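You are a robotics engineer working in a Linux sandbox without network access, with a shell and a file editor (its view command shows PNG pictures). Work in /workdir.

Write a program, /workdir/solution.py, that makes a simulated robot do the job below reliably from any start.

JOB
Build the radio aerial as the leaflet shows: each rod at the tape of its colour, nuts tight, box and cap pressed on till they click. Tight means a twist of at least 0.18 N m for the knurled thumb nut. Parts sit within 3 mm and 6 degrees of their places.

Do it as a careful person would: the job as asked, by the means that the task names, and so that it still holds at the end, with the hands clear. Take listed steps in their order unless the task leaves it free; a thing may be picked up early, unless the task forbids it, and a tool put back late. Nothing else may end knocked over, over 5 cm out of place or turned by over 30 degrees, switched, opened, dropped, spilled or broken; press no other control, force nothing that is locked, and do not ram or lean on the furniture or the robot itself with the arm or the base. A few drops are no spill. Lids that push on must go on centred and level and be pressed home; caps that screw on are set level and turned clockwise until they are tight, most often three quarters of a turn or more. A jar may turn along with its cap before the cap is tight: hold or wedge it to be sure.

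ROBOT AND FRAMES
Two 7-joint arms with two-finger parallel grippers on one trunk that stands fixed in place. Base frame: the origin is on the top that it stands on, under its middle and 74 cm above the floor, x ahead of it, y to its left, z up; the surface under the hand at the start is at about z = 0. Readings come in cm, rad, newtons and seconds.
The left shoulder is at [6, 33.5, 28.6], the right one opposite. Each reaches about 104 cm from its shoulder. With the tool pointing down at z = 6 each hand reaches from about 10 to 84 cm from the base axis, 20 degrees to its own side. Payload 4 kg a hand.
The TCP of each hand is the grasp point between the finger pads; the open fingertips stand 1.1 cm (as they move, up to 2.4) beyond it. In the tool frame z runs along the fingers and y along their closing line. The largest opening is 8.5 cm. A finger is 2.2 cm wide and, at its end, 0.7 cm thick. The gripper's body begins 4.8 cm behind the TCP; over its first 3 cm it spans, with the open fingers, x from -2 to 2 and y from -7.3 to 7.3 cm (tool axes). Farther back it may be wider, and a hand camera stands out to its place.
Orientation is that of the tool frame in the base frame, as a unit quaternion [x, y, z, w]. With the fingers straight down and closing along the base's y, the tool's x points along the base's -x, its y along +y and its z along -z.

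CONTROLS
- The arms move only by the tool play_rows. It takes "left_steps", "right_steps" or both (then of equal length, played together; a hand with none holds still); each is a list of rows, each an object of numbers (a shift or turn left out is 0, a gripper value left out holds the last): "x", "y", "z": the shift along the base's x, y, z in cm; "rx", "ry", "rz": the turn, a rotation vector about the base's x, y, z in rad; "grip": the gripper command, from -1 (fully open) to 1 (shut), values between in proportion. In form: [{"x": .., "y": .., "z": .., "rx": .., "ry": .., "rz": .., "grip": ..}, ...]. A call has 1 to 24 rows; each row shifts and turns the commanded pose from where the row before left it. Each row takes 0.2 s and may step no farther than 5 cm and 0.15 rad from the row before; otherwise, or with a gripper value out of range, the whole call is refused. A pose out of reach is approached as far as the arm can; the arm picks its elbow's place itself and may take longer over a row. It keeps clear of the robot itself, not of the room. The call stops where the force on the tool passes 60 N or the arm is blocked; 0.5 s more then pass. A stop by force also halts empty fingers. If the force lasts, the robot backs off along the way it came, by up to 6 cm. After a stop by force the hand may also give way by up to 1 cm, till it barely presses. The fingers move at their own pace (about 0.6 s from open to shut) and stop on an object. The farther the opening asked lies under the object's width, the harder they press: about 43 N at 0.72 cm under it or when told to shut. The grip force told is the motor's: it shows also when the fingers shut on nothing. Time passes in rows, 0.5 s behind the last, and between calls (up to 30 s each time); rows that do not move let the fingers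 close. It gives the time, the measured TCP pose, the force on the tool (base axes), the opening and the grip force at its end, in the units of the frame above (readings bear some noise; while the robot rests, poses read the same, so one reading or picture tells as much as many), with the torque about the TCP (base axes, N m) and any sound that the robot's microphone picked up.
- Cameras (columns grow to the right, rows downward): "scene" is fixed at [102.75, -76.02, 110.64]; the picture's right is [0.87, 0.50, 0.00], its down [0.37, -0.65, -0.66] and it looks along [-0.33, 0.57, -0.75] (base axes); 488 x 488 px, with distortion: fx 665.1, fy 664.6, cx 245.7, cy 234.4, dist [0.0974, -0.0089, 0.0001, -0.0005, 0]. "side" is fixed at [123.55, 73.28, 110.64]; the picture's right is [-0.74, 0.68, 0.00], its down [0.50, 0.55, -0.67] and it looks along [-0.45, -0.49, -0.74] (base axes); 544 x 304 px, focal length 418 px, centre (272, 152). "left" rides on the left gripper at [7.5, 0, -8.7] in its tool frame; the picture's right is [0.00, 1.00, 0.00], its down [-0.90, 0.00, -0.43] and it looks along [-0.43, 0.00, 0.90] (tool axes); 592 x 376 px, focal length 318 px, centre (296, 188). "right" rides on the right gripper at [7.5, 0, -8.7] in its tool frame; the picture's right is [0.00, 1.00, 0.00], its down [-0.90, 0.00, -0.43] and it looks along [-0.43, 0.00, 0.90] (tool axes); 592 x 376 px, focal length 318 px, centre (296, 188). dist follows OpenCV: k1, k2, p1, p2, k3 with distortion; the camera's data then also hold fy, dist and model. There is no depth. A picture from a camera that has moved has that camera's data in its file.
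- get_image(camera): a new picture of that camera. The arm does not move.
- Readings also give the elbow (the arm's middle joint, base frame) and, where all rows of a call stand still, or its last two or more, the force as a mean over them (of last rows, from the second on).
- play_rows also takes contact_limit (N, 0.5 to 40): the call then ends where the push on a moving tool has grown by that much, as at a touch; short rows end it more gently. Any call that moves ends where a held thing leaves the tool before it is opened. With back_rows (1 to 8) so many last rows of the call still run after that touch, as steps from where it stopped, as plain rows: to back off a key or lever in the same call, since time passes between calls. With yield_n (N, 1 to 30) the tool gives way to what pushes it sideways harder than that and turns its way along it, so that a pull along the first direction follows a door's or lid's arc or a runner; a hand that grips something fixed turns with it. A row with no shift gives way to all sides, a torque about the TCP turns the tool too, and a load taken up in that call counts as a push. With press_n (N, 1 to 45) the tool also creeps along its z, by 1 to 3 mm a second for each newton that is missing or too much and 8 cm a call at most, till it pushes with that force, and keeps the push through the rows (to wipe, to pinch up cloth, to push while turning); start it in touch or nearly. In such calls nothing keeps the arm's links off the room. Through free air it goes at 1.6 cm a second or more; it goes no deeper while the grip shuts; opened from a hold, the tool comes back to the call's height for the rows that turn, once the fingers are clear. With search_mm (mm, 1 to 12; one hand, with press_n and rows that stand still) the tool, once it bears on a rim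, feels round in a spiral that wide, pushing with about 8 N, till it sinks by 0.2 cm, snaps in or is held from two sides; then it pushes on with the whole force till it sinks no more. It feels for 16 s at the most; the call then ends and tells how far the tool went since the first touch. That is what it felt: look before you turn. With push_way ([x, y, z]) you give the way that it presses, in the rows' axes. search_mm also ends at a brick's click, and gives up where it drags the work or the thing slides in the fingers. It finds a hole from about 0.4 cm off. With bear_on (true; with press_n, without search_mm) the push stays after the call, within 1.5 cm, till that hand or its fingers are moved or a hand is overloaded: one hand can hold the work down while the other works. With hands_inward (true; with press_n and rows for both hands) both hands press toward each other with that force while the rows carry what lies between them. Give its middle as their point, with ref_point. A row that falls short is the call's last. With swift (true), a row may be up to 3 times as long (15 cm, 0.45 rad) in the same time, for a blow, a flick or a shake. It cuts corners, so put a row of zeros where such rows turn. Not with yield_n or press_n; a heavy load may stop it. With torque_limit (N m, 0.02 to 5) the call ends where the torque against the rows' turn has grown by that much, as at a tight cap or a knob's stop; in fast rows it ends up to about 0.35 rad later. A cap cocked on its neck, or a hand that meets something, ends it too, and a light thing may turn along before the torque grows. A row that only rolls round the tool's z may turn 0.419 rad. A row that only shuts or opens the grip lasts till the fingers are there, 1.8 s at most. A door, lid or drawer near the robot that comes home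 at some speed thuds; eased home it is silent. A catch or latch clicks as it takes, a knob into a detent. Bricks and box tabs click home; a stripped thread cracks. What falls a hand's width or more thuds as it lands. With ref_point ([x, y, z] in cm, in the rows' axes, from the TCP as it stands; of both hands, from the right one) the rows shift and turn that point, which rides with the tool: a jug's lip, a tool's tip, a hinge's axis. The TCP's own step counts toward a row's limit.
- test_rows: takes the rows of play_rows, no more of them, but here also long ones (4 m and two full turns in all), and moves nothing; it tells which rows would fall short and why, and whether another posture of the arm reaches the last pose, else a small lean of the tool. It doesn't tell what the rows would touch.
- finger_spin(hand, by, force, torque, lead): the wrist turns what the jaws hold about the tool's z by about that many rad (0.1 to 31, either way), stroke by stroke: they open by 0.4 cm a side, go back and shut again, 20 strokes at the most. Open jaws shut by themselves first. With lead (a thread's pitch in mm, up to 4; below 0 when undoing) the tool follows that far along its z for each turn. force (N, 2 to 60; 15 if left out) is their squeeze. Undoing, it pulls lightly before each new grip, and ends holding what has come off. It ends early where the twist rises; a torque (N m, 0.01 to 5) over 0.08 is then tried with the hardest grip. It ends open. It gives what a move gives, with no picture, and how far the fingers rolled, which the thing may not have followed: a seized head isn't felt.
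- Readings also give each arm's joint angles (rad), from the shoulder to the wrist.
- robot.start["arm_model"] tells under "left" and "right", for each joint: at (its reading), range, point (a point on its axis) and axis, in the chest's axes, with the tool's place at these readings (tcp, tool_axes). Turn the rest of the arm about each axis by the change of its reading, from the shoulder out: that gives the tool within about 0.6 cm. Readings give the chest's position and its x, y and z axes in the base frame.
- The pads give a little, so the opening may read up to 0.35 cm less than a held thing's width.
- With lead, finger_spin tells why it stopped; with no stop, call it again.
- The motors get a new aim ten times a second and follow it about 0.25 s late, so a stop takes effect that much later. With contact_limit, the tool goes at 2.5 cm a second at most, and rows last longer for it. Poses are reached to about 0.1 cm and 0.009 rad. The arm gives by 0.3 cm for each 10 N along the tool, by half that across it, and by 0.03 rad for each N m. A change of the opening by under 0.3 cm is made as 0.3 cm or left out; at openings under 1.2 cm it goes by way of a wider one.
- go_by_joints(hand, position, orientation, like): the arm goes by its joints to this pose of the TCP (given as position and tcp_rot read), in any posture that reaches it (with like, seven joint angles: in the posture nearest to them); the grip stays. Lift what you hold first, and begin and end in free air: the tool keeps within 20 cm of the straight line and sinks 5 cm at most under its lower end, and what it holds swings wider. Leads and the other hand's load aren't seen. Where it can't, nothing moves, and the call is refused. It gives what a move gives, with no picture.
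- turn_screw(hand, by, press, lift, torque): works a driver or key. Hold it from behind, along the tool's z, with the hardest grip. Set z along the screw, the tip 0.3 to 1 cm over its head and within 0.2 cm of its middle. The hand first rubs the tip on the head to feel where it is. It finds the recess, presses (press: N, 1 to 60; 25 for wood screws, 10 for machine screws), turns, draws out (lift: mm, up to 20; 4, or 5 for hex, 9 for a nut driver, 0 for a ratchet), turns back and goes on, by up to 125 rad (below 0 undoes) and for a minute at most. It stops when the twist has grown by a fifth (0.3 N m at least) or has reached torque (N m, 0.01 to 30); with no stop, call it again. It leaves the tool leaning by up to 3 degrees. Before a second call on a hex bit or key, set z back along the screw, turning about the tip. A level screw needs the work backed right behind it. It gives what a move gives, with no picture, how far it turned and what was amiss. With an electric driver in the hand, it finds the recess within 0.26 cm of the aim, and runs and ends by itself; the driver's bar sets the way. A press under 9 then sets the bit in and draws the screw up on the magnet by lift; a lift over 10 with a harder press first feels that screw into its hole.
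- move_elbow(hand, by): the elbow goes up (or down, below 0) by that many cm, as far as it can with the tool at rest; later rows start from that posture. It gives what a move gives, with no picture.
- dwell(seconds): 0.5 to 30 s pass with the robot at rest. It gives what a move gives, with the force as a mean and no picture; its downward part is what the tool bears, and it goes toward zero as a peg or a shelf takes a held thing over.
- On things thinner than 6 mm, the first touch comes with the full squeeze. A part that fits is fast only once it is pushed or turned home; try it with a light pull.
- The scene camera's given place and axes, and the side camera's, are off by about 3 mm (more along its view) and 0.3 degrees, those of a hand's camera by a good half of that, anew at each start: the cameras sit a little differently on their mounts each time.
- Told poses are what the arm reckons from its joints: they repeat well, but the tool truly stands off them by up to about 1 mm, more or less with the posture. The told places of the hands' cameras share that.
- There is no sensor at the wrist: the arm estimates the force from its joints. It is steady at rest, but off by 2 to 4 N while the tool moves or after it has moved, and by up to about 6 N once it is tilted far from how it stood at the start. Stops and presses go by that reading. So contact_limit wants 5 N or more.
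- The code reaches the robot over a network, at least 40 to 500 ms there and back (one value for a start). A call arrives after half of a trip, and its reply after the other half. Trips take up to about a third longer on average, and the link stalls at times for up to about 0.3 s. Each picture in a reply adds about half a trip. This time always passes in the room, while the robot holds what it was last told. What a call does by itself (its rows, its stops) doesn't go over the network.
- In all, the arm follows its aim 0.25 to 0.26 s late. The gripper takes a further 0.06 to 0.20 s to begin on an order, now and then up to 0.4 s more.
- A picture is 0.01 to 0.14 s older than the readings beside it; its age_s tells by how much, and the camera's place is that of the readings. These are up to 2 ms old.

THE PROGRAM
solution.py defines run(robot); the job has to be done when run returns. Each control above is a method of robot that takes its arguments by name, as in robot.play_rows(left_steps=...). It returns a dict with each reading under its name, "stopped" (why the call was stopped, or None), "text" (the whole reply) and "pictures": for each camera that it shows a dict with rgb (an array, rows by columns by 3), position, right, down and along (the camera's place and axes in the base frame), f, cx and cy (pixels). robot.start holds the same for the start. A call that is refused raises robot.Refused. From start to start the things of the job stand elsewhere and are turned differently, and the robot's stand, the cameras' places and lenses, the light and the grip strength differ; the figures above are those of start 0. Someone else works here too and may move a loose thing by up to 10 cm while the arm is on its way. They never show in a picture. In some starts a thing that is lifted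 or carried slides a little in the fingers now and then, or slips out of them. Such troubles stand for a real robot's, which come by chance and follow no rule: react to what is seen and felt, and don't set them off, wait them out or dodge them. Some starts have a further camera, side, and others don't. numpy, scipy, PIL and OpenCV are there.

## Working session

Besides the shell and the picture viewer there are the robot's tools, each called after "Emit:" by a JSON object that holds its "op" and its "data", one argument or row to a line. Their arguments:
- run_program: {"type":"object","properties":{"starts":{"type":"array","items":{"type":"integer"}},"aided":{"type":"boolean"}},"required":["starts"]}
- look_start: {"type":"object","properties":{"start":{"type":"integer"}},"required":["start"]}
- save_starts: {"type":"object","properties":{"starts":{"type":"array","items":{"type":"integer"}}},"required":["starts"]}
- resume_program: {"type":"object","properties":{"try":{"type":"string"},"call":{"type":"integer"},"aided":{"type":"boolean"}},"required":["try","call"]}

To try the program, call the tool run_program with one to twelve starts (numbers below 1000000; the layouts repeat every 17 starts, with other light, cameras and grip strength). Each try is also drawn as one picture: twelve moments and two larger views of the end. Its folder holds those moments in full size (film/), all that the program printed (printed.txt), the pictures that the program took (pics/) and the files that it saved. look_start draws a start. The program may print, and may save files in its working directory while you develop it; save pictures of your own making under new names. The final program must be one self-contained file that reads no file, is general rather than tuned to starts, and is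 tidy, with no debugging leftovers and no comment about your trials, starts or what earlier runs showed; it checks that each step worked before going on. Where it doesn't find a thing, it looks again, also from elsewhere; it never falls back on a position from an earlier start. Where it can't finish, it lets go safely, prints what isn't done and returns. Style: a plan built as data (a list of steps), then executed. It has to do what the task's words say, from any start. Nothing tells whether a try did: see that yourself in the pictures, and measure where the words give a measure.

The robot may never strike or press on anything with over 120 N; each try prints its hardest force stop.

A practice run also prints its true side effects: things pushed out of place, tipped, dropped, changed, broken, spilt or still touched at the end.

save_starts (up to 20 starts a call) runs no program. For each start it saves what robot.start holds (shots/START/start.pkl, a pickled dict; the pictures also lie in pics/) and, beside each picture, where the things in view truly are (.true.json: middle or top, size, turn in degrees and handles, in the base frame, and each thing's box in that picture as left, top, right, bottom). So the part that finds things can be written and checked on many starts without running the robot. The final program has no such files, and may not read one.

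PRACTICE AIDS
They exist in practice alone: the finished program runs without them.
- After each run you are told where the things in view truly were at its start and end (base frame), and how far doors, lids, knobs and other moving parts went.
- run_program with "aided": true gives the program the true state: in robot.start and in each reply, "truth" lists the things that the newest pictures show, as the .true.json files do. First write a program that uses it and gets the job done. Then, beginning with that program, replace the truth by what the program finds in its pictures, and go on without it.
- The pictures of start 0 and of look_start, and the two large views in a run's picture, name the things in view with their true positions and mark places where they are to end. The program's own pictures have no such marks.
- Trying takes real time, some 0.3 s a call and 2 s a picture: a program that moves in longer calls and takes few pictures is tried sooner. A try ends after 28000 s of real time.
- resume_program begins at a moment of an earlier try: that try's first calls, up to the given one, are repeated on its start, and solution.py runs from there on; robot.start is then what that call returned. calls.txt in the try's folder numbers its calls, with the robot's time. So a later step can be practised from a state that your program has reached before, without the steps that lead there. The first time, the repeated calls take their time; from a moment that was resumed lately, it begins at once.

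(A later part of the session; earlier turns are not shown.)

Emit:
{"op": "run_program", "data": {
  "starts": [104,105,106,107,108,109]
}}

```text
start 104: the program ran to its end; ended at 1527 s after 458 calls; force stops 0; side effects: none; picture: runs/039_start104/film.png
truly, at the start (base frame, cm): rod saddle middle [61.5, -10.1, 2.0], turned 120.0 degrees; red-tipped rod middle [58.0, 53.0, 2.6], turned 90.0 degrees; rod saddle middle [67.8, 3.0, 2.0], turned 69.0 degrees; yellow-tipped rod middle [58.0, 43.4, 2.6], turned 90.0 degrees; rod saddle middle [73.6, 3.3, 1.6], turned 99.0 degrees; green-tipped rod middle [58.0, 57.8, 2.6], turned 90.0 degrees; rod saddle middle [50.6, -3.5, 2.0], turned 92.0 degrees; blue-tipped rod middle [58.0, 48.2, 2.6], turned 90.0 degrees; knurled thumb nut middle [70.0, -9.2, 1.6], turned 64.0 degrees; knurled thumb nut middle [61.5, -15.5, 1.6], turned 90.0 degrees; knurled thumb nut middle [53.7, -11.4, 1.6], turned -7.0 degrees; knurled thumb nut middle [36.4, -13.7, 0.7], turned -113.0 degrees; feed box middle [53.3, -20.5, 2.7], turned -80.0 degrees; weather cap middle [65.6, -21.6, 1.9], turned 45.0 degrees; aerial boom middle [58.0, 18.0, 5.3], turned 90.0 degrees; aerial board middle [58.0, 18.0, 2.1], turned 90.0 degrees
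truly, at the end (base frame, cm): rod saddle middle [58.0, 1.0, 4.8], turned 89.0 degrees; red-tipped rod middle [58.0, 1.0, 5.8], turned 89.0 degrees; rod saddle middle [58.1, 11.0, 4.8], turned 90.0 degrees; yellow-tipped rod middle [58.0, 11.0, 5.8], turned 90.0 degrees; rod saddle middle [58.0, 23.0, 4.8], turned 90.0 degrees; green-tipped rod middle [58.0, 23.0, 5.8], turned 90.0 degrees; rod saddle middle [58.1, 35.0, 4.8], turned 90.0 degrees; blue-tipped rod middle [58.0, 35.0, 5.8], turned 90.0 degrees; knurled thumb nut middle [58.1, 35.0, 7.0], turned 41.0 degrees; knurled thumb nut middle [58.0, 1.0, 7.0], turned 74.0 degrees; knurled thumb nut middle [58.1, 23.0, 7.0], turned -24.0 degrees; knurled thumb nut middle [58.0, 11.0, 7.0], turned -128.0 degrees; feed box middle [58.1, 17.0, 6.2], turned -91.0 degrees; weather cap middle [58.1, 17.0, 8.3], turned 53.0 degrees; aerial leaflet middle [28.2, 24.4, 13.3], turned 92.0 degrees; jar of marmalade middle [9.0, 65.0, 17.0], turned -10.0 degrees
Saddle at the yellow tape: the saddle slipped out of the fingers.
The aerial is built.

start 105: the program ran to its end; ended at 1614 s after 493 calls; force stops 0; side effects: none; picture: runs/039_start105/film.png
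truly, at the start (base frame, cm): rod saddle middle [59.5, -17.7, 2.0], turned -168.0 degrees; red-tipped rod middle [48.0, 38.0, 2.6], turned 90.0 degrees; rod saddle middle [58.8, 0.7, 2.0], turned -106.0 degrees; yellow-tipped rod middle [48.0, 28.4, 2.6], turned 90.0 degrees; rod saddle middle [63.8, -36.5, 2.0], turned 171.0 degrees; green-tipped rod middle [48.0, 42.8, 2.6], turned 90.0 degrees; rod saddle middle [33.8, -25.1, 2.0], turned -174.0 degrees; blue-tipped rod middle [48.0, 33.2, 2.6], turned 90.0 degrees; knurled thumb nut middle [57.1, -30.9, 1.6], turned -143.0 degrees; knurled thumb nut middle [54.5, -19.4, 1.6], turned -87.0 degrees; knurled thumb nut middle [44.5, -30.5, 1.6], turned 90.0 degrees; knurled thumb nut middle [37.5, -30.5, 1.6], turned 90.0 degrees; feed box middle [43.0, -36.5, 3.4], turned 90.0 degrees; weather cap middle [50.3, -36.4, 1.9], turned -29.0 degrees; aerial boom middle [48.0, 3.0, 5.3], turned 90.0 degrees; aerial board middle [48.0, 3.0, 2.1], turned 90.0 degrees
truly, at the end (base frame, cm): rod saddle middle [48.0, 20.0, 4.8], turned -90.0 degrees; red-tipped rod middle [48.0, -13.9, 5.8], turned 87.0 degrees; rod saddle middle [48.0, 8.1, 4.8], turned -90.0 degrees; yellow-tipped rod middle [48.1, -3.9, 5.8], turned 89.0 degrees; rod saddle middle [48.0, -13.9, 4.8], turned 88.0 degrees; green-tipped rod middle [48.0, 8.1, 5.8], turned 90.0 degrees; rod saddle middle [48.0, -3.9, 4.8], turned -91.0 degrees; blue-tipped rod middle [48.0, 20.0, 5.8], turned 90.0 degrees; knurled thumb nut middle [48.0, -14.0, 7.0], turned -167.0 degrees; knurled thumb nut middle [48.0, 20.0, 7.0], turned -99.0 degrees; knurled thumb nut middle [48.0, -4.0, 7.0], turned 63.0 degrees; knurled thumb nut middle [48.0, 8.0, 7.0],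 turned 76.0 degrees; feed box middle [48.0, 2.0, 6.2], turned 90.0 degrees; weather cap middle [48.0, 2.0, 8.3], turned -31.0 degrees
Saddle at the red tape: the saddle lies otherwise than it seemed.
Saddle at the green tape: the saddle slipped out of the fingers.
Yellow rod: the rod slipped out of the fingers.
Thumb nut on the green rod: the fingers did not close on the nut as they should.
Thumb nut on the green rod: the nut is not where it was.
The aerial is built.

start 106: the program ran to its end; ended at 1481 s after 511 calls; force stops 0; side effects: none; picture: runs/039_start106/film.png
truly, at the start (base frame, cm): rod saddle middle [58.6, -34.6, 1.6], turned -15.0 degrees; red-tipped rod middle [58.0, 43.0, 2.6], turned 90.0 degrees; rod saddle middle [75.1, -26.7, 1.6], turned -178.0 degrees; yellow-tipped rod middle [58.0, 33.4, 2.6], turned 90.0 degrees; rod saddle middle [70.4, -16.6, 2.0], turned -6.0 degrees; green-tipped rod middle [58.0, 47.8, 2.6], turned 90.0 degrees; rod saddle middle [34.3, -27.8, 1.1], turned 37.0 degrees; blue-tipped rod middle [58.0, 38.2, 2.6], turned 90.0 degrees; knurled thumb nut middle [65.0, -20.9, 1.6], turned -90.0 degrees; knurled thumb nut middle [59.2, -25.5, 1.6], turned 54.0 degrees; knurled thumb nut middle [55.9, -20.1, 1.6], turned 132.0 degrees; knurled thumb nut middle [48.0, -22.4, 1.6], turned 160.0 degrees; feed box middle [52.6, -34.2, 2.7], turned -5.0 degrees; weather cap middle [63.0, -31.5, 1.9], turned 90.0 degrees; aerial leaflet middle [29.6, 11.3, 13.3], turned 92.0 degrees; aerial boom middle [58.0, 8.0, 5.3], turned 90.0 degrees
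truly, at the end (base frame, cm): rod saddle middle [58.0, -8.9, 4.8], turned -90.0 degrees; red-tipped rod middle [58.0, -9.0, 5.8], turned 90.0 degrees; rod saddle middle [58.0, 13.1, 4.8], turned -90.0 degrees; yellow-tipped rod middle [58.0, 1.1, 5.8], turned 90.0 degrees; rod saddle middle [58.0, 25.0, 4.8], turned -90.0 degrees; green-tipped rod middle [57.9, 13.1, 5.8], turned 90.0 degrees; rod saddle middle [58.0, 1.1, 4.8], turned 90.0 degrees; blue-tipped rod middle [58.0, 25.0, 5.8], turned 90.0 degrees; knurled thumb nut middle [58.0, 13.1, 7.0], turned -104.0 degrees; knurled thumb nut middle [58.0, -8.9, 7.0], turned 35.0 degrees; knurled thumb nut middle [58.0, 25.1, 7.0], turned 117.0 degrees; knurled thumb nut middle [58.0, 1.1, 7.0], turned 145.0 degrees; feed box middle [58.0, 7.1, 6.2], turned 90.0 degrees; weather cap middle [58.0, 7.1, 8.3], turned 99.0 degrees; jar of marmalade middle [9.0, 55.0, 17.0], turned -10.0 degrees
Yellow rod: the rod lies otherwise than it seemed.
Green rod: the rod slipped out of the fingers.
The aerial is built.

start 107: the program ran to its end; ended at 1469 s after 444 calls; force stops 0; side effects: none; picture: runs/039_start107/film.png
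truly, at the start (base frame, cm): rod saddle middle [61.1, -37.3, 2.0], turned -129.0 degrees; red-tipped rod middle [48.0, 38.0, 2.6], turned 90.0 degrees; rod saddle middle [58.0, 0.6, 2.0], turned 66.0 degrees; yellow-tipped rod middle [48.0, 28.4, 2.6], turned 90.0 degrees; rod saddle middle [62.7, -12.4, 2.0], turned 19.0 degrees; green-tipped rod middle [48.0, 42.8, 2.6], turned 90.0 degrees; rod saddle middle [38.5, -13.7, 2.0], turned -64.0 degrees; blue-tipped rod middle [48.0, 33.2, 2.6], turned 90.0 degrees; knurled thumb nut middle [62.2, -25.6, 1.6], turned 173.0 degrees; knurled thumb nut middle [49.3, -30.2, 1.6], turned -20.0 degrees; knurled thumb nut middle [42.5, -30.1, 1.6], turned -103.0 degrees; knurled thumb nut middle [30.0, -29.7, 0.7], turned 69.0 degrees; feed box middle [38.9, -39.3, 2.7], turned 26.0 degrees; weather cap middle [53.6, -39.4, 1.9], turned -21.0 degrees; aerial boom middle [48.0, 3.0, 5.3], turned 90.0 degrees; aerial board middle [48.0, 3.0, 2.1], turned 90.0 degrees
truly, at the end (base frame, cm): rod saddle middle [48.0, -13.9, 4.8], turned -90.0 degrees; red-tipped rod middle [48.0, -13.9, 5.8], turned 90.0 degrees; rod saddle middle [48.0, 20.0, 4.8], turned 90.0 degrees; yellow-tipped rod middle [48.0, -3.8, 5.8], turned 90.0 degrees; rod saddle middle [48.0, 8.1, 4.8], turned 90.0 degrees; green-tipped rod middle [48.1, 8.1, 5.8], turned 90.0 degrees; rod saddle middle [48.0, -3.8, 4.8], turned -90.0 degrees; blue-tipped rod middle [48.1, 20.0, 5.8], turned 90.0 degrees; knurled thumb nut middle [48.1, 20.1, 7.0], turned 148.0 degrees; knurled thumb nut middle [48.0, -13.9, 7.0], turned -38.0 degrees; knurled thumb nut middle [48.0, -3.9, 7.0], turned -117.0 degrees; knurled thumb nut middle [48.1, 8.1, 7.0], turned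 50.0 degrees; feed box middle [48.0, 2.1, 6.2], turned 90.0 degrees; weather cap middle [48.0, 2.1, 8.3], turned -35.0 degrees
The aerial is built.

start 108: the program ran to its end; ended at 1497 s after 452 calls; force stops 0; side effects: none; picture: runs/039_start108/film.png
truly, at the start (base frame, cm): rod saddle middle [42.7, 4.0, 2.0], turned 94.0 degrees; red-tipped rod middle [48.0, 43.0, 2.6], turned 90.0 degrees; rod saddle middle [58.1, 9.5, 2.0], turned -136.0 degrees; yellow-tipped rod middle [48.0, 33.4, 2.6], turned 90.0 degrees; rod saddle middle [43.5, -8.6, 2.0], turned 146.0 degrees; green-tipped rod middle [48.0, 47.8, 2.6], turned 90.0 degrees; rod saddle middle [41.1, 9.0, 2.0], turned 167.0 degrees; blue-tipped rod middle [48.0, 38.2, 2.6], turned 90.0 degrees; knurled thumb nut middle [56.7, -23.4, 1.6], turned -172.0 degrees; knurled thumb nut middle [51.5, -25.5, 1.6], turned 90.0 degrees; knurled thumb nut middle [45.0, -19.2, 1.6], turned -102.0 degrees; knurled thumb nut middle [31.0, -21.9, 0.9], turned 63.0 degrees; feed box middle [42.9, -28.7, 2.7], turned 111.0 degrees; weather cap middle [49.1, -32.3, 1.9], turned -61.0 degrees; aerial boom middle [48.0, 8.0, 5.3], turned 90.0 degrees; aerial board middle [48.0, 8.0, 2.1], turned 90.0 degrees
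truly, at the end (base frame, cm): rod saddle middle [48.1, 1.1, 4.8], turned 90.0 degrees; red-tipped rod middle [48.1, -9.0, 5.8], turned 89.0 degrees; rod saddle middle [48.1, 25.1, 4.8], turned -90.0 degrees; yellow-tipped rod middle [48.1, 1.1, 5.8], turned 91.0 degrees; rod saddle middle [48.0, -9.0, 4.8], turned 89.0 degrees; green-tipped rod middle [48.1, 13.1, 5.8], turned 90.0 degrees; rod saddle middle [48.0, 13.1, 4.8], turned 90.0 degrees; blue-tipped rod middle [48.1, 25.1, 5.8], turned 89.0 degrees; knurled thumb nut middle [48.0, 1.1, 7.0], turned 168.0 degrees; knurled thumb nut middle [48.0, -8.9, 7.0], turned 83.0 degrees; knurled thumb nut middle [48.0, 13.1, 7.0], turned -120.0 degrees; knurled thumb nut middle [48.0, 25.1, 7.0], turned 53.0 degrees; feed box middle [48.0, 7.1, 6.2], turned 90.0 degrees; weather cap middle [48.0, 7.1, 8.3], turned -64.0 degrees
Thumb nut on the green rod: the nut slipped out of the fingers.
The aerial is built.

start 109: the program ran to its end; ended at 1474 s after 440 calls; force stops 0; side effects: none; picture: runs/039_start109/film.png
truly, at the start (base frame, cm): rod saddle middle [49.2, -31.5, 2.0], turned 130.0 degrees; red-tipped rod middle [78.5, 17.7, 2.6], turned 45.0 degrees; rod saddle middle [40.4, -12.4, 2.0], turned 3.0 degrees; yellow-tipped rod middle [71.7, 10.9, 2.6], turned 45.0 degrees; rod saddle middle [54.9, -22.0, 2.0], turned -54.0 degrees; green-tipped rod middle [81.9, 21.1, 2.6], turned 45.0 degrees; rod saddle middle [9.1, -7.5, 1.1], turned -123.0 degrees; blue-tipped rod middle [75.1, 14.3, 2.6], turned 45.0 degrees; knurled thumb nut middle [39.8, -38.1, 1.6], turned 13.0 degrees; knurled thumb nut middle [41.2, -26.3, 1.6], turned 68.0 degrees; knurled thumb nut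 middle [34.2, -23.8, 1.6], turned 152.0 degrees; knurled thumb nut middle [34.9, -16.8, 1.6], turned -45.0 degrees; feed box middle [29.7, -33.8, 2.7], turned 167.0 degrees; weather cap middle [33.6, -41.6, 1.9], turned -98.0 degrees; aerial boom middle [53.7, -7.1, 5.3], turned 45.0 degrees; aerial board middle [53.7, -7.1, 2.1], turned 45.0 degrees
truly, at the end (base frame, cm): rod saddle middle [57.2, -3.6, 4.8], turned 45.0 degrees; red-tipped rod middle [41.7, -19.1, 5.8], turned 45.0 degrees; rod saddle middle [41.7, -19.1, 4.8], turned 45.0 degrees; yellow-tipped rod middle [48.7, -12.1, 5.8], turned 45.0 degrees; rod saddle middle [65.7, 4.9, 4.8], turned -135.0 degrees; green-tipped rod middle [57.2, -3.6, 5.8], turned 45.0 degrees; rod saddle middle [48.7, -12.1, 4.8], turned 45.0 degrees; blue-tipped rod middle [65.7, 4.8, 5.8], turned 45.0 degrees; knurled thumb nut middle [41.7, -19.1, 7.0], turned 4.0 degrees; knurled thumb nut middle [57.3, -3.6, 7.0], turned 47.0 degrees; knurled thumb nut middle [48.8, -12.0, 7.0], turned 123.0 degrees; knurled thumb nut middle [65.8, 4.9, 7.0], turned -76.0 degrees; feed box middle [53.0, -7.8, 6.2], turned -135.0 degrees; weather cap middle [53.0, -7.8, 8.3], turned -113.0 degrees
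Saddle at the blue tape: the saddle is not where it was.
The aerial is built.
```

View /workdir/runs/038_start98/film.png

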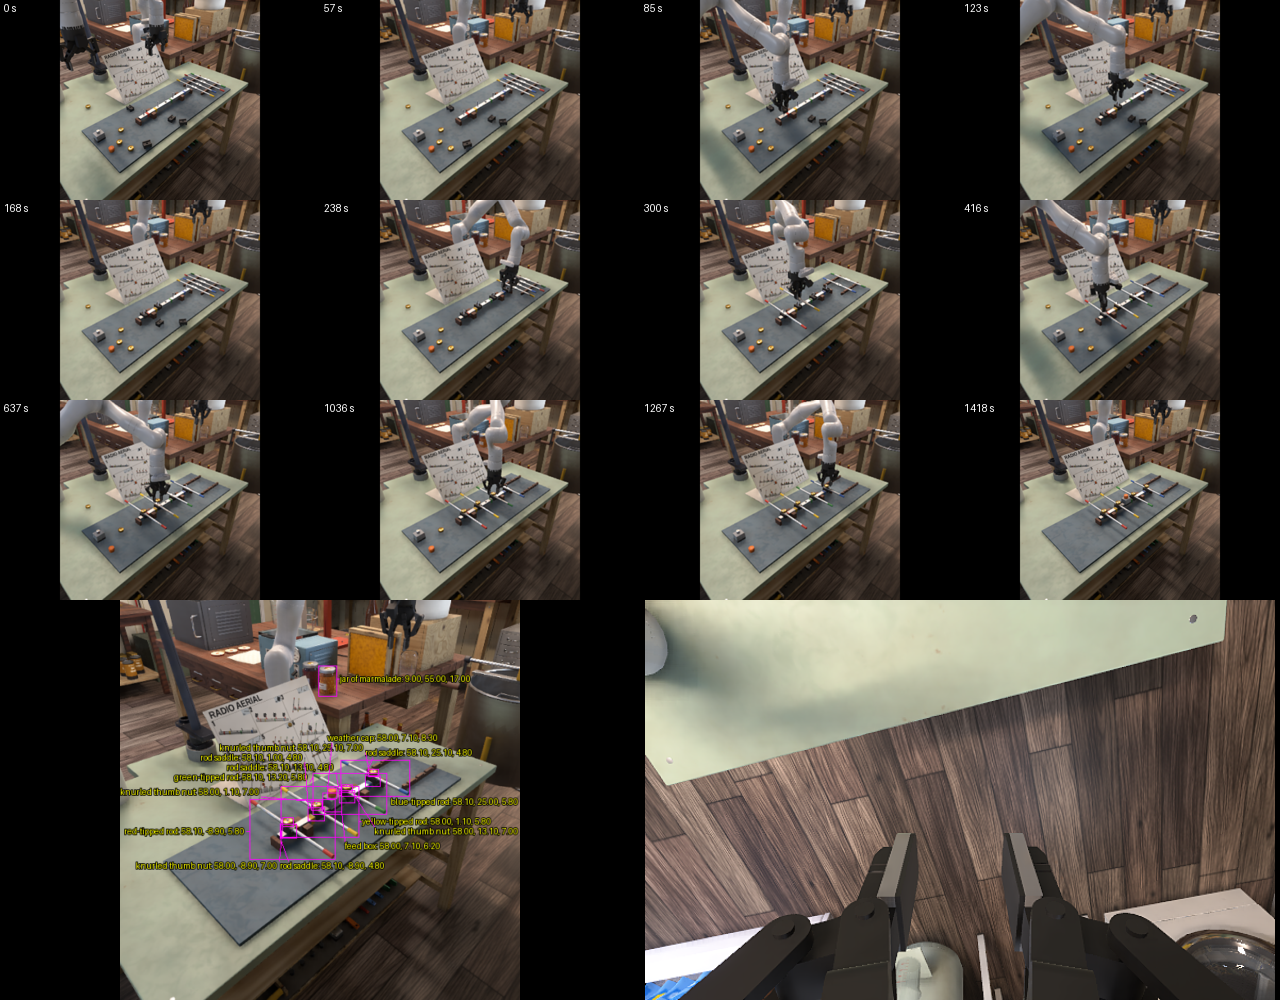

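```bash
cd /workdir && cmp solution.py versions/v38.py && echo same; ls runs | tail -14; ls runs/039_start105; grep -n -i "finger_spin" runs/039_start105/calls.txt | head -20; sed -n 1,8p runs/039_start105/calls.txt | cut -c1-400
```

```text
same
037_start93
037_start97
038_start100
038_start101
038_start102
038_start103
038_start98
038_start99
039_start104
039_start105
039_start106
039_start107
039_start108
039_start109
calls.txt
film
film.png
pics
printed.txt
solution.py
310:310 658.1 s finger_spin
311:311 731.4 s finger_spin
312:312 770.4 s finger_spin
345:345 884.2 s finger_spin
346:346 957.1 s finger_spin
347:347 1007.5 s finger_spin
398:398 1152.7 s finger_spin
399:399 1224.4 s finger_spin
400:400 1275.8 s finger_spin
434:434 1390.5 s finger_spin
435:435 1462.3 s finger_spin
436:436 1511.1 s finger_spin
1 18.3 s play_rows
2 22.1 s play_rows
3 29.0 s go_by_joints
4 29.3 s get_image
5 29.8 s get_image
6 30.3 s test_rows
7 32.3 s play_rows
8 32.6 s get_image
```

```bash
cd /workdir && cat src/70_plan.py src/80_job.py | head -c 29000
```

```text
# ---------------------------------------------------------------- planning moves

STAND_OFF = 5.5     # the hand halts this far behind a grasp to look once more
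CARRY = 2.8         # how high a part is lifted to be carried
APPROACH = (0, 1.5, 3, STAND_OFF)
LEANS = [np.zeros(3)] + [amount * axis for amount in (0.3, -0.3, 0.6, -0.6) for axis in (X, Y)]


@dataclass(eq=False)
class Move:
    """One hand takes a part and sets it somewhere: on its seat if final, else on the board."""
    arm: Arm
    grasp: np.ndarray       # the tool's pose in the part's frame
    width: float
    opening: float
    goal: np.ndarray
    final: bool


@dataclass(eq=False)
class Sweep:
    """One hand, with its fingers shut, slides a part along the ground: from behind it, or bearing on its top."""
    arm: Arm
    start: np.ndarray
    slide: np.ndarray
    on_top: bool


def grasps(kind, T, off_centre):
    """The ways to hold a part that lies so: the tool's pose in its frame, the width held, and a cost."""
    if not kind.round:
        lines = [(side * np.eye(3)[axis], axis) for axis in kind.closing for side in (-1, 1)]
    else:
        level = np.arctan2(T[2, 0], -T[2, 1]) if abs(T[2, 2]) < 0.99 else 0.0
        lines = [(np.array([np.cos(level + a), np.sin(level + a), 0]), 0) for a in np.arange(12) * np.pi / 6]
    for (closing, axis), pitch in itertools.product(lines, wrap(np.arange(24) * np.pi / 12)):
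        way = turn(pitch * closing)[:3, :3] @ -Z
        if (T[:3, :3] @ way)[2] < -0.45:
            width, across = kind.size[axis], np.cross(closing, way)
            for depth, aside in itertools.product(kind.depths, (0, -0.55, 0.55) if off_centre else (0,)):
                place = kind.hold * Z + (depth - fingertip(width)) * way + aside * across
                cost = 0.15 * kind.closing.index(axis) + 0.2 * kind.depths.index(depth) + abs(aside)
                yield pose(np.column_stack([across, closing, way]), place), width, abs(pitch), cost


def tube_grasps(T):
    """The ways to hold a rod beside its block, from any side, so as to shift or roll it."""
    for roll, pitch in itertools.product(np.arange(24) * np.pi / 12, (0, -0.35, 0.35)):
        for side in (-1, 1):
            grasp = turn(roll * Y) @ turn(side * np.pi / 2 * Z) @ turn(pitch * Y) @ DOWN
            if (T @ grasp)[2, 2] < -0.6:
                for along, depth in itertools.product((-3.8, 3.8, -9, 9), (0.3, 0.1)):
                    yield at(grasp, along * Y + (depth - fingertip(TUBE)) * grasp[:3, 2]), TUBE, abs(pitch), 1 + 0.1 * abs(along) - depth


class Planner:
    """Finds the moves that bring one part nearer to its seat."""

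    def __init__(self, bench, arms, active, part):
        self.bench, self.arms, self.active, self.part = bench, arms, active, part
        self.cloud = bench.cloud(part)
        self.tall = self.cloud[self.cloud[:, 2] > 12][::5]
        self.refusals = Counter()       # by arm and finality: the moves that the arm turned out not to reach
        self.whim = np.random.default_rng(part.failures)    # after failures, other grasps get their turn

    def usable(self, arm, T, lift):
        return (arm.reaches(T, 0.4) and arm.reaches(backed_off(T, STAND_OFF), 0.2) and arm.reaches(shift(z=lift) @ T, 0.2)
                and arm.twists_to(arm.stance(T)))

    def room(self, arm, T, width, opening):
        """The least room that the hand has as it comes in, closes and leaves; below 0 if it can't."""
        least = 2.0
        for hand, back in ((opening, 0), (width, 0), (opening, 1.5), (opening, 3.5), (opening, STAND_OFF)):
            beside, above = self.bench.room(make_hand(round(hand, 1)), backed_off(T, back), self.cloud)
            least = min(least, beside - 0.15)
            if least < 0 or above < 0.18:
                return -1
        forearm = np.linspace(arm.wrist(T), arm.elbow(T), 6) + arm.shoulder
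        return least if norm(forearm[:, None] - self.tall).min() > 8 else -1

    def moves(self, source, goals, final):
        """The moves from the source to one of the goals, the best first."""
        heap, rooms, order = [], {}, itertools.count()
        holds = list(grasps(self.part.kind, source, off_centre=source is self.part.pose and not final))
        if self.part.kind.name == "rod" and not final:
            holds += tube_grasps(source)
        for arm, (grasp, width, pitch, cost) in itertools.product(self.arms, holds):
            pick = source @ grasp
            if (final and pitch > 0.3) or not self.usable(arm, pick, 0):
                continue
            start = arm.stance(pick)
            cost += 1.5 * tilt(pick @ DOWN) + 0.06 * abs(start[6] - arm.now()[6]) + 0.3 * (arm is not self.active)
            cost += 0.4 * np.clip(self.part.failures - 1, 0, 4) * self.whim.random()
            for goal in goals:
                put = goal @ grasp
                if put[2, 2] < -0.45 and self.usable(arm, put, 5):
                    rolled = abs(arm.stance(put)[6] - start[6]) * (1 if self.part.kind.name == "rod" else 0.08)
                    move = Move(arm, grasp, width, width + 1.6, goal, final)
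                    heap.append((cost + (3 if final else 1) * tilt(put @ DOWN) + rolled, next(order), False, move))
        heapq.heapify(heap)
        while heap:
            cost, _, checked, move = heapq.heappop(heap)
            if self.refusals[move.arm, final] >= (5 if final else 12):
                continue
            if checked:
                yield move
                continue
            key = (move.arm, id(move.grasp))
            if key not in rooms:
                rooms[key] = max(((self.room(move.arm, source @ move.grasp, move.width, move.width + gap), gap) for gap in (1.6, 1.0, 0.7)),
                                 key=lambda found: min(found[0], 0.4) + 0.4 * found[1] * (found[0] >= 0))
            room, gap = rooms[key]
            put = shift(z=0.15 if final else 0.35) @ move.goal @ move.grasp
            if room >= 0 and self.room(move.arm, put, move.width, move.width + 0.9) >= 0:
                move.opening = move.width + gap
                heapq.heappush(heap, (cost + 1.5 * max(0.8 - room, 0) + 0.5 * (1.6 - gap), next(order), True, move))

    def spots(self, source, seat, count):
        """Free places on the way to the seat, some way apart from each other."""
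        def detour(entry):
            spot, room = entry
            hands = [arm for arm in self.arms if arm.reaches(at(DOWN, spot + 9 * Z), 2)]
            serves = any(arm.reaches(at(DOWN, seat[:3, 3] + 7 * Z), 0.2) for arm in hands)
            return (0.3 * (norm(spot - source[:3, 3]) + norm(spot - seat[:3, 3])) - 3 * min(room, 9) - 6 * len(hands) + 100 * (not serves)
                    + 2 * max(board_edge(self.bench.boom, spot)[0] + 7, 0))
        chosen = []
        for spot, _ in sorted(self.bench.free_spots(self.part), key=detour):
            if len(chosen) < count and all(norm(spot - other) > 4.5 for other in chosen):
                chosen.append(spot)
        return chosen

    def lying(self, spot, rest):
        """The part on a spot, resting so, in all the ways that it can be turned there."""
        kind, boom = self.part.kind, self.bench.boom
        if kind.name == "rod":
            return [at(boom @ rest @ twin, spot) for twin in kind.twins()]
        return [set_down(kind, at(boom @ turn(yaw * Z) @ rest, spot), boom) for yaw in np.arange(12) * np.pi / 6]

    def rests(self, stops):
        """The ways to set the part down, if so many stops are left before its seat."""
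        if self.part.kind.name == "rod":
            return [turn(roll * Y) for roll in ((0.2, -0.2) if stops == 1 else (0.79, -0.79, 1.31, -1.31))]
        return [np.eye(4)] if stops == 1 else [turn(np.pi / 2 * axis) for axis in (X, Y)]

    def as_it_lies(self, T):
        """The ways to set the part down that are most like this pose."""
        return self.rests(1) + self.rests(2) if self.part.kind.name == "rod" else [flattened(self.part.kind, inverse(self.bench.boom) @ T)]

    def routes(self, source, seat, stops, spots=None):
        """First moves of the routes that set the part down so many times before its seat."""
        if stops == 0:
            yield from self.moves(source, [seat @ twin for twin in self.part.kind.twins()], True)
            return
        for spot, rest in itertools.product(spots or self.spots(source, seat, 8 if stops == 1 else 3), self.rests(stops)):
            leads_on = {}
            for move in itertools.islice(self.moves(source, self.lying(spot, rest), False), 6):
                if id(move.goal) not in leads_on:
                    leads_on[id(move.goal)] = any(self.routes(move.goal, seat, stops - 1, [spot]))
                if leads_on[id(move.goal)]:
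                    yield move

    def is_covered(self):
        """Whether the part lies under the aerial, so that it can't be lifted."""
        cloud = np.vstack([apply(T, shape.skin) for shape, T in self.bench.aerial()])
        rooms = [self.bench.room(self.part.kind.shape, shift(z=z) @ self.part.pose, cloud)[0] for z in np.linspace(0, CARRY, 6)]
        return min(rooms) < min(rooms[0], 0) - 0.2

    def first_moves(self, seat):
        for stops in range(0 if self.is_covered() and self.slides() else 3):
            yield from self.routes(self.part.pose, seat, stops)

    def resting_places(self, arm):
        """Poses on the board in which the arm can set down the part that it holds."""
        here = arm.tool @ inverse(arm.grasp)
        for spot, rest in itertools.product(self.spots(here, here, 8), self.as_it_lies(here)):
            for goal in sorted(self.lying(spot, rest), key=lambda goal: abs(arm.stance(goal @ arm.grasp)[6] - arm.now()[6])):
                T = shift(z=0.8) @ goal @ arm.grasp
                if T[2, 2] < -0.45 and self.usable(arm, T, 4) and self.room(arm, T, arm.opening, arm.opening + 1) >= 0:
                    yield goal

    def moves_aside(self):
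        """Moves that set the part down elsewhere as it lies."""
        source = self.part.pose
        for spot, rest in itertools.product([] if self.is_covered() else self.spots(source, source, 8), self.as_it_lies(source)[:1]):
            if norm(spot - source[:3, 3]) > 4.5:
                yield from itertools.islice(self.moves(source, self.lying(spot, rest), False), 2)

    def slides(self):
        """Level shifts that take the part out into the open without its meeting anything, the best first."""
        part, low = self.part, self.cloud[self.cloud[:, 2] < 12, :2]
        least = min(self.bench.room(part.kind.shape, part.pose, self.cloud)[0], 0.3) - 0.1
        open_by = lambda place: min(norm(low - place[:2]).min(), 7)
        found = []
        for a in np.arange(16) * np.pi / 8:
            for far in range(1, 11):
                slide = far * np.array([np.cos(a), np.sin(a), 0])
                outside = board_edge(self.bench.boom, part.place + slide)[0]
                if (self.bench.room(part.kind.shape, shift(*slide) @ part.pose, self.cloud)[0] < least
                        or (outside < 0) != (board_edge(self.bench.boom, part.place)[0] < 0)):
                    break
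                if far > 1 and open_by(part.place + slide) > open_by(part.place) + 0.7:
                    found.append((0.15 * far + max(outside + 5, 0) - open_by(part.place + slide), slide))
        return [slide for _, slide in sorted(found, key=lambda entry: entry[0])]

    def fits_in(self, T, cloud):
        """Whether the shut fingers have room to come in to this pose."""
        return all(min(self.bench.room(make_hand(0.0), backed_off(T, back), cloud)) > 0.2 for back in APPROACH)

    def sweeps(self, tips, on_top):
        """For each slide, one way to make it with the shut fingers; tips gives the tool's poses to begin at, by the slide's heading."""
        arms = sorted(self.arms, key=lambda arm: arm is not self.active)
        cloud = self.cloud[norm(self.cloud - self.part.place) < 22]

        @lru_cache(maxsize=None)
        def starts(heading):
            return [U for T in tips(turn(heading * Z)) for U in (T, T @ turn(np.pi * Z)) if self.fits_in(U, cloud)]

        for slide in self.slides():
            for T in starts(round(np.arctan2(slide[1], slide[0]), 3)):
                end = shift(*slide) @ T
                arm = next((arm for arm in arms if self.usable(arm, T, 0) and self.usable(arm, end, 0)), None)
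                if arm and self.fits_in(end, self.cloud) and all(
                        min(self.bench.room(make_hand(0.0), shift(*(share * slide)) @ T, self.cloud)) > 0.2 for share in (0.2, 0.4, 0.6, 0.8)):
                    yield Sweep(arm, T, slide, on_top)
                    break

    def pushes(self):
        """Sweeps with the fingers set down behind the part."""
        skin = apply(self.part.pose, self.part.kind.shape.skin)
        heights = np.linspace(skin[:, 2].min() + 0.45, skin[:, 2].max() - 0.5, 3)

        def misses_part(T):
            return all(make_hand(0.0).distance(apply(inverse(backed_off(T, back)), skin[::3])).min() > 0.25 for back in APPROACH)

        def tips(heading):
            for aside, height, lean, twist in itertools.product((0, 0.8, -0.8), heights, LEANS, (0, np.pi / 2)):
                T = shift(*self.part.place[:2], height) @ heading @ shift(y=aside) @ turn(lean) @ turn(twist * Z) @ DOWN
                behind = (shift(*(-back * heading[:3, 0])) @ backed_off(T, fingertip(0)) for back in np.arange(1, 5, 0.25))
                yield from itertools.islice(filter(misses_part, behind), 1)

        return self.sweeps(tips, False)

    def drags(self):
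        """Sweeps with the fingers set down on top of the part."""
        top = apply(self.part.pose, self.part.kind.shape.skin)[:, 2].max() - 0.2

        def tips(heading):
            for lean, ahead, twist in itertools.product(LEANS, (0, 0.6), np.arange(4) * np.pi / 4):
                T = shift(*self.part.place[:2], top) @ heading @ shift(ahead) @ turn(lean) @ turn(twist * Z) @ DOWN
                yield backed_off(T, fingertip(0))

        return self.sweeps(tips, True)


def ways(arm, goal, boom):
    """Paths of stances to a goal, from the shortest to the most roundabout."""
    start = arm.now()
    yield [goal]
    for height in (12, 15, 19, 25, 34):
        up, down = (arm.drawn_in(np.array([*s[:2], max(s[2], height), *s[3:]])) for s in (start, goal))
        yield [up, down, goal]
        middle = (up + down) / 2
        along = apply(inverse(boom), middle[:3])[0]
        for via in (middle[:2], apply(boom, along * X)[:2], apply(boom, (min(along, -32), 4, 0))[:2]):
            yield [up, arm.drawn_in(np.array([*via, *middle[2:]])), down, goal]


def low_way(start, goal, boom, is_clear, lane):
    """A path for a load: in from the board's far edge, beside the boom if it is to take a lane, and as low as may be."""
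    (x, y, _), (x_goal, _, _) = apply(inverse(boom), [start[:3], goal[:3]])
    vias = [(x, -8)] if y < -10 else []
    enter, leave = np.clip([x, x_goal], -25, 25)
    if lane and abs(enter - leave) > 6:
        side = 7.5 if y > -2 or x < -27 else -7.5
        vias += [(enter, side), (leave, side)]
    places = np.array([start[:2]] + [apply(boom, (*via, 0))[:2] for via in vias] + [goal[:2]])
    covered = np.cumsum(norm(np.diff(places, axis=0, prepend=places[:1])) + 1e-6)
    corners = [np.array([*place, *(start + (goal - start) * share)[2:]]) for place, share in zip(places, covered / covered[-1])]
    path = np.array([start] + [stance for a, b in zip(corners, corners[1:]) for stance in stances_between(a, b, 2.0)])
    for stance in path[1:-1]:
        stance[2] = next((z for z in np.arange(4, 22, 0.6) if is_clear(np.array([*stance[:2], z, *stance[3:]]))), 22)
    apart = np.abs(np.subtract.outer(np.arange(len(path)), np.arange(len(path))))
    path[:, 2] = np.max(path[:, 2] - 2.0 * np.maximum(apart - 1, 0), axis=1)
    return list(path) + [goal]


def clear_way(bench, arm, goal, low=False):
    """The first path that keeps the hand and its load well clear of everything, or None."""
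    cloud, hand = bench.cloud(), make_hand(arm.opening)

    def room(stance):
        T = tool_at(stance)
        rooms = [bench.room(hand, T, cloud)]
        if arm.held:
            rooms.append(bench.room(arm.held.kind.shape, T @ inverse(arm.grasp), cloud))
        return np.min(rooms, axis=0)

    start = arm.now()
    ends = [(stance, room(stance)) for stance in (start, goal)]

    def is_clear(stance):
        need = np.array([1.5, 2.5 if low else 5.5])
        for end, there in ends:
            need = np.minimum(need, there - 0.2 + 0.5 * max(norm(stance[:2] - end[:2]) - 2.5, 0))
        return (arm.reaches(tool_at(stance), -0.8) or norm(stance[:2] - start[:2]) < 5) and (room(stance) >= need).all()

    lanes = () if not low else (False,) if arm.held.kind.name == "rod" else (True, False)
    for way in itertools.chain((low_way(start, goal, bench.boom, is_clear, lane) for lane in lanes), ways(arm, goal, bench.boom)):
        if all(is_clear(stance) for a, b in zip([start] + way, way) for stance in stances_between(a, b, 1.5)):
            return way
    return None


def outlooks(bench, arms, liked, points, distance, variety=0):
    """Arms and tool poses from which the hand's camera shows all the points, the handiest first."""
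    middle, cloud, found = points.mean(0), bench.cloud(), []
    blinds = bench.fixtures()[-3:] + bench.aerial()[:2] * (distance < 30)
    for arm, yaw, pitch, above in itertools.product(arms, np.arange(12) * np.pi / 6 + 0.2 * variety, (0, 0.22, 0.44, -0.2), (0.08, 0.3)):
        T = turn(yaw * Z) @ turn(pitch * Y) @ DOWN
        T = at(T, middle - apply(T @ MOUNT, distance * np.array([0, -np.sin(above), np.cos(above)])))
        stance = arm.stance(T)
        if arm.reaches(T, 0.5) and arm.twists_to(stance):
            view = arm.view.moved(T @ MOUNT, [(make_hand(WIDEST if distance > 30 else 6.0, False), T)])
            behind = apply(inverse(bench.boom), view.at_height(view.project(middle + (2 * Z - 1.5 * bench.boom[:3, 1])), 0))
            change = stance - arm.now()
            cost = (0.04 * norm(change[:3]) + 0.25 * abs(change[6]) * (variety == 0) + 0.7 * abs(pitch) + 1.5 * (arm is not liked)
                    + 4 * abs(angle(view.eye - middle, Z) - 0.25) + 0.6 * max(-BOARD_HALF[1] - 4 - behind[1], 0)
                    + np.sin(yaw + 2.4 * variety) * (variety > 0) + 6 * (1 - view.shows(points, blinds, 10).mean()))
            found.append((cost, arm, T))
    for _, arm, T in sorted(found, key=lambda entry: entry[0]):
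        beside, above = bench.room(make_hand(WIDEST), T, cloud)
        if beside > 1.5 and above > 6:
            yield arm, T


# ---------------------------------------------------------------- the job

@dataclass(frozen=True, eq=False)
class Step:
    """One part goes down on a post of the aerial."""
    name: str
    kind: Kind
    seat: tuple             # its middle once it is in place: along the boom, and up
    rise: float             # how far above the seat it meets the post's top
    short: float            # how far above the seat it is let go
    finish: str = "check"   # what is done with it there: "check", "screw" or "snap"

    @property
    def pose(self):
        return shift(self.seat[0], 0, self.seat[1])


def make_plan(tapes):
    """The leaflet's steps; the tapes' colours tell which stud each rod belongs on."""
    studs = dict(zip(tapes, STUDS))
    return ([Step(f"saddle at the {colour} tape", SADDLE, (u, 4.8), 3.6, 0.1) for colour, u in studs.items()]
            + [Step(f"{colour} rod", RODS[colour], (studs[colour], 5.81), 2.85, 0.38) for colour in ("red", "yellow", "green", "blue")]
            + [Step(f"thumb nut on the {colour} rod", NUT, (u, 7.05), 1.75, 0.55, "screw") for colour, u in studs.items()]
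            + [Step("feed box", BOX, (PIN, 6.23), 0.8, 0.1, "snap"), Step("weather cap", CAP, (PIN, 8.3), 1.4, 0.1, "snap")])


TRIES = 16                  # for each step
TIGHT = 0.32                # N m
NUDGES = [(0, 0), (0, 0), (0.13, 0), (-0.13, 0), (0, 0.12), (0, -0.12), (0.25, 0), (-0.25, 0)]
SURVEY = [((32, 0), (8, 16)), ((2, 6), (22, 14)), ((-32, -3), (15, 16)), ((-32, 24), (15, 12)), ((-8, -9), (14, 10))]


class Builder:
    """Carries out the steps, and looks and tries again where one doesn't work."""

    def __init__(self, robot):
        self.robot = robot
        readings = dict(robot.start)
        self.arms = [Arm(robot, name, readings) for name in ("left", "right")]
        self.active = self.arms[0]
        self.bench = None

    # ---- getting about

    def park(self, arm):
        if norm(arm.tool[:3, 3] - arm.parking()[:3, 3]) > 3:
            self.travel(arm, arm.parking())
        if arm.contorted:
            arm.straighten()

    def use(self, arm):
        """Gets the other arm out of this one's way."""
        for other in self.arms:
            if other is not arm:
                self.park(other)
        self.active = arm or self.active

    def travel(self, arm, T):
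        way = clear_way(self.bench, arm, arm.stance(T), low=arm.held is not None)
        if way is None:
            raise Trouble(f"there is no clear way for the {arm.name} hand")
        arm.follow(way, 3.0 if arm.held else 4.5)

    def can_go(self, arm, poses):
        way = clear_way(self.bench, arm, arm.stance(poses[0]))
        return way is not None and arm.can_follow(way + [arm.stance(T) for T in poses[1:]])

    def look_at(self, points, distance, liked=None, variety=0):
        for arm, T in itertools.islice(outlooks(self.bench, self.arms, liked or self.active, points, distance, variety), 12):
            self.use(arm)
            if self.can_go(arm, [T]):
                self.travel(arm, T)
                arm.set_opening(WIDEST if distance > 30 else max(arm.opening, 6.0))
                return arm.look()
        raise Trouble("no hand gets a view of the place")

    # ---- finding things

    def fixed_views(self):
        names = [name for name in self.robot.start["pictures"] if name not in ("left", "right")]
        return [View(self.robot.get_image(camera=name)["pictures"][name]) for name in names]

    def find_bench(self):
        """Finds the board, the leaflet and the parts, and gives the tapes' colours."""
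        fixed = [View(picture) for name, picture in self.robot.start["pictures"].items() if name not in ("left", "right")]
        views = fixed + [arm.view for arm in self.arms]
        boom = find_board(views)
        for attempt in range(3):
            if boom is None:
                for arm in self.arms:
                    here, there = arm.now(), arm.stance(shift(4 * attempt, -12 * arm.side * attempt, 3) @ arm.parking())
                    arm.follow([np.array([*here[:2], max(here[2], there[2]), *here[3:]]), there], 4.5)
                fixed = self.fixed_views()
                views = fixed + [arm.look() for arm in self.arms]
                boom = find_board(views)
        if boom is None:
            raise Trouble("the board with the boom is not to be seen")
        self.bench = Bench(boom, find_leaflet(boom, views))
        for arm in self.arms:
            here = arm.now()
            arm.follow([arm.drawn_in(np.array([*here[:2], max(here[2], 34), *here[3:]]))], 4.5)
        self.use(None)
        fixed = self.fixed_views()
        for variety in range(3):
            survey = [self.view_of(region, 42 - 4 * variety, variety) for region in SURVEY]
            rough = find_board(fixed + survey) if variety else self.bench.boom
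            if rough is not None:
                boom = levelled(refit_boom(rough, survey, [(CRADLE, rough)]).pose)
                tapes = tape_colours(boom, survey)
                if tapes:
                    self.bench = Bench(boom, find_leaflet(boom, fixed + survey))
                    for view in survey:
                        self.bench.update(view)
                    return tapes
        raise Trouble("the tapes' colours are not clear")

    def view_of(self, region, distance, variety):
        (x, y), (half_x, half_y) = region
        points = apply(self.bench.boom, grid(x + np.linspace(-half_x, half_x, 5), y + np.linspace(-half_y, half_y, 5), 2).reshape(-1, 3))
        return self.look_at(points, distance, variety=variety)

    def candidates(self, kind):
        """The loose parts of a kind: least troublesome first, then those that the aerial will hem in, then by the way to the rack."""
        def order(part):
            x, y, _ = apply(inverse(self.bench.boom), part.place)
            return part.failures // 2, min(np.hypot(x - u, y) for u in STUDS) > 7, x
        return sorted((part for part in self.bench.loose if part.kind is kind), key=order)

    def find(self, kind, last_seen):
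        """A loose part of this kind; if none is known, it is looked for, first where it was last."""
        regions = [(apply(inverse(self.bench.boom), last_seen)[:2], (13, 13))] if last_seen is not None else []
        for variety, region in itertools.product(range(4), regions + SURVEY):
            if not self.candidates(kind):
                self.bench.update(self.view_of(region, 42 - 3.5 * variety, variety))
        for variety in range(3):
            for along in (-13, 0, 13) if kind.name != "rod" and not self.candidates(kind) else ():
                view = self.view_of(((along, 0), (8, 3)), 27, variety)
                self.bench.discover(kind, view, self.bench.colours(view, on_top=True), on_top=True)
        if not self.candidates(kind):
            raise LookupError(f"no loose {kind.name} is to be seen")
        return self.candidates(kind)[0]

    def inspect(self, part, seat):
        """Looks at a part from close by, with the hand that is likely to take it."""
        liked = max(self.arms, key=lambda arm: (arm.reaches(at(DOWN, part.place + 4 * Z), -7), arm.reaches(at(DOWN, seat[:3, 3] + 7 * Z)),
                                                arm is self.active))
        points, distance = part.place + grid((-3, 0, 3), (-3, 0, 3)).reshape(-1, 3), 21
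        if part.kind.name == "rod":
            points, distance = np.vstack([points[::2]] + 3 * [tips(part.kind, part.pose)]), 24
        self.bench.update(self.look_at(points, distance, liked, part.failures), part)
        if part not in self.bench.loose:
            raise Trouble(f"the {part.kind.name} is not where it was")

    # ---- taking and setting down

    def choose(self, planner, moves):
        """The first of the moves that the arm can make."""
        for move in moves:
            pick, put = planner.part.pose @ move.grasp, move.goal @ move.grasp
            self.use(move.arm)
            if self.can_go(move.arm, [backed_off(pick, STAND_OFF), pick, shift(z=4) @ pick, shift(z=5) @ put, put, backed_off(put, 4.5)]):
                return move
            planner.refusals[move.arm, move.final] += 1
        return None

    def pick(self, part, move):
        arm, planned = move.arm, part.pose
        arm.set_opening(move.opening)
        self.travel(arm, backed_off(part.pose @ move.grasp, STAND_OFF))
        view = arm.look()
        found = self.bench.refit(part, view, self.bench.colours(view), True)
        if found is None:
            self.bench.update(view, part)
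            raise Trouble(f"the {part.kind.name} is not where it was")
        part.pose = min((found.pose @ twin for twin in part.kind.twins(72)), key=lambda T: norm(rotvec(T @ inverse(planned))))
        if move.width == TUBE:      # from here, the rod's roll shows less well than it did
            part.pose = at(turn(swing(planned[:3, 1], part.pose[:3, 1] * np.sign(planned[:3, 1] @ part.pose[:3, 1]))) @ planned, part.place)
        T = part.pose @ move.grasp
        beside, above = self.bench.room(make_hand(round(move.opening, 1)), T, self.bench.cloud(part))
        if norm(part.place - planned[:3, 3]) > 1.2 or norm(rotvec(part.pose @ inverse(planned))) > 0.3 or beside < 0:
            raise Trouble(f"the {part.kind.name} lies otherwise than it seemed")
        T = shift(z=max(0.15 - above, 0)) @ T
        arm.glide(backed_off(T, STAND_OFF - 0.5))
        if arm.creep(T, 0.45) > 0.35:
            raise Trouble(f"the fingers met something on their way to the {part.kind.name}")
        arm.set_opening(move.width - SQUEEZE)
        if not arm.grips or abs(arm.opening - move.width) > 0.25:
            arm.set_opening(max(move.opening, arm.opening + 0.8))
            raise Trouble(f"the fingers did not close on the {part.kind.name} as they should")
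        miss = apply(inverse(arm.tool), (part.pose @ move.grasp)[:3, 3])
        arm.held, arm.grasp = part, move.grasp @ shift(-miss[0], 0, -miss[2])
        self.bench.loose.remove(part)
        arm.glide(shift(z=CARRY) @ arm.tool, 1.2)

    def check_grasp(self, arm, view):
        """Measures how the part sits in the fingers. Gives it as a blind for other things."""
        shape, expected = arm.held.kind.shape, view.tool @ inverse(arm.grasp)
        as_taken = fit(shape, expected, [view], (0.3
```

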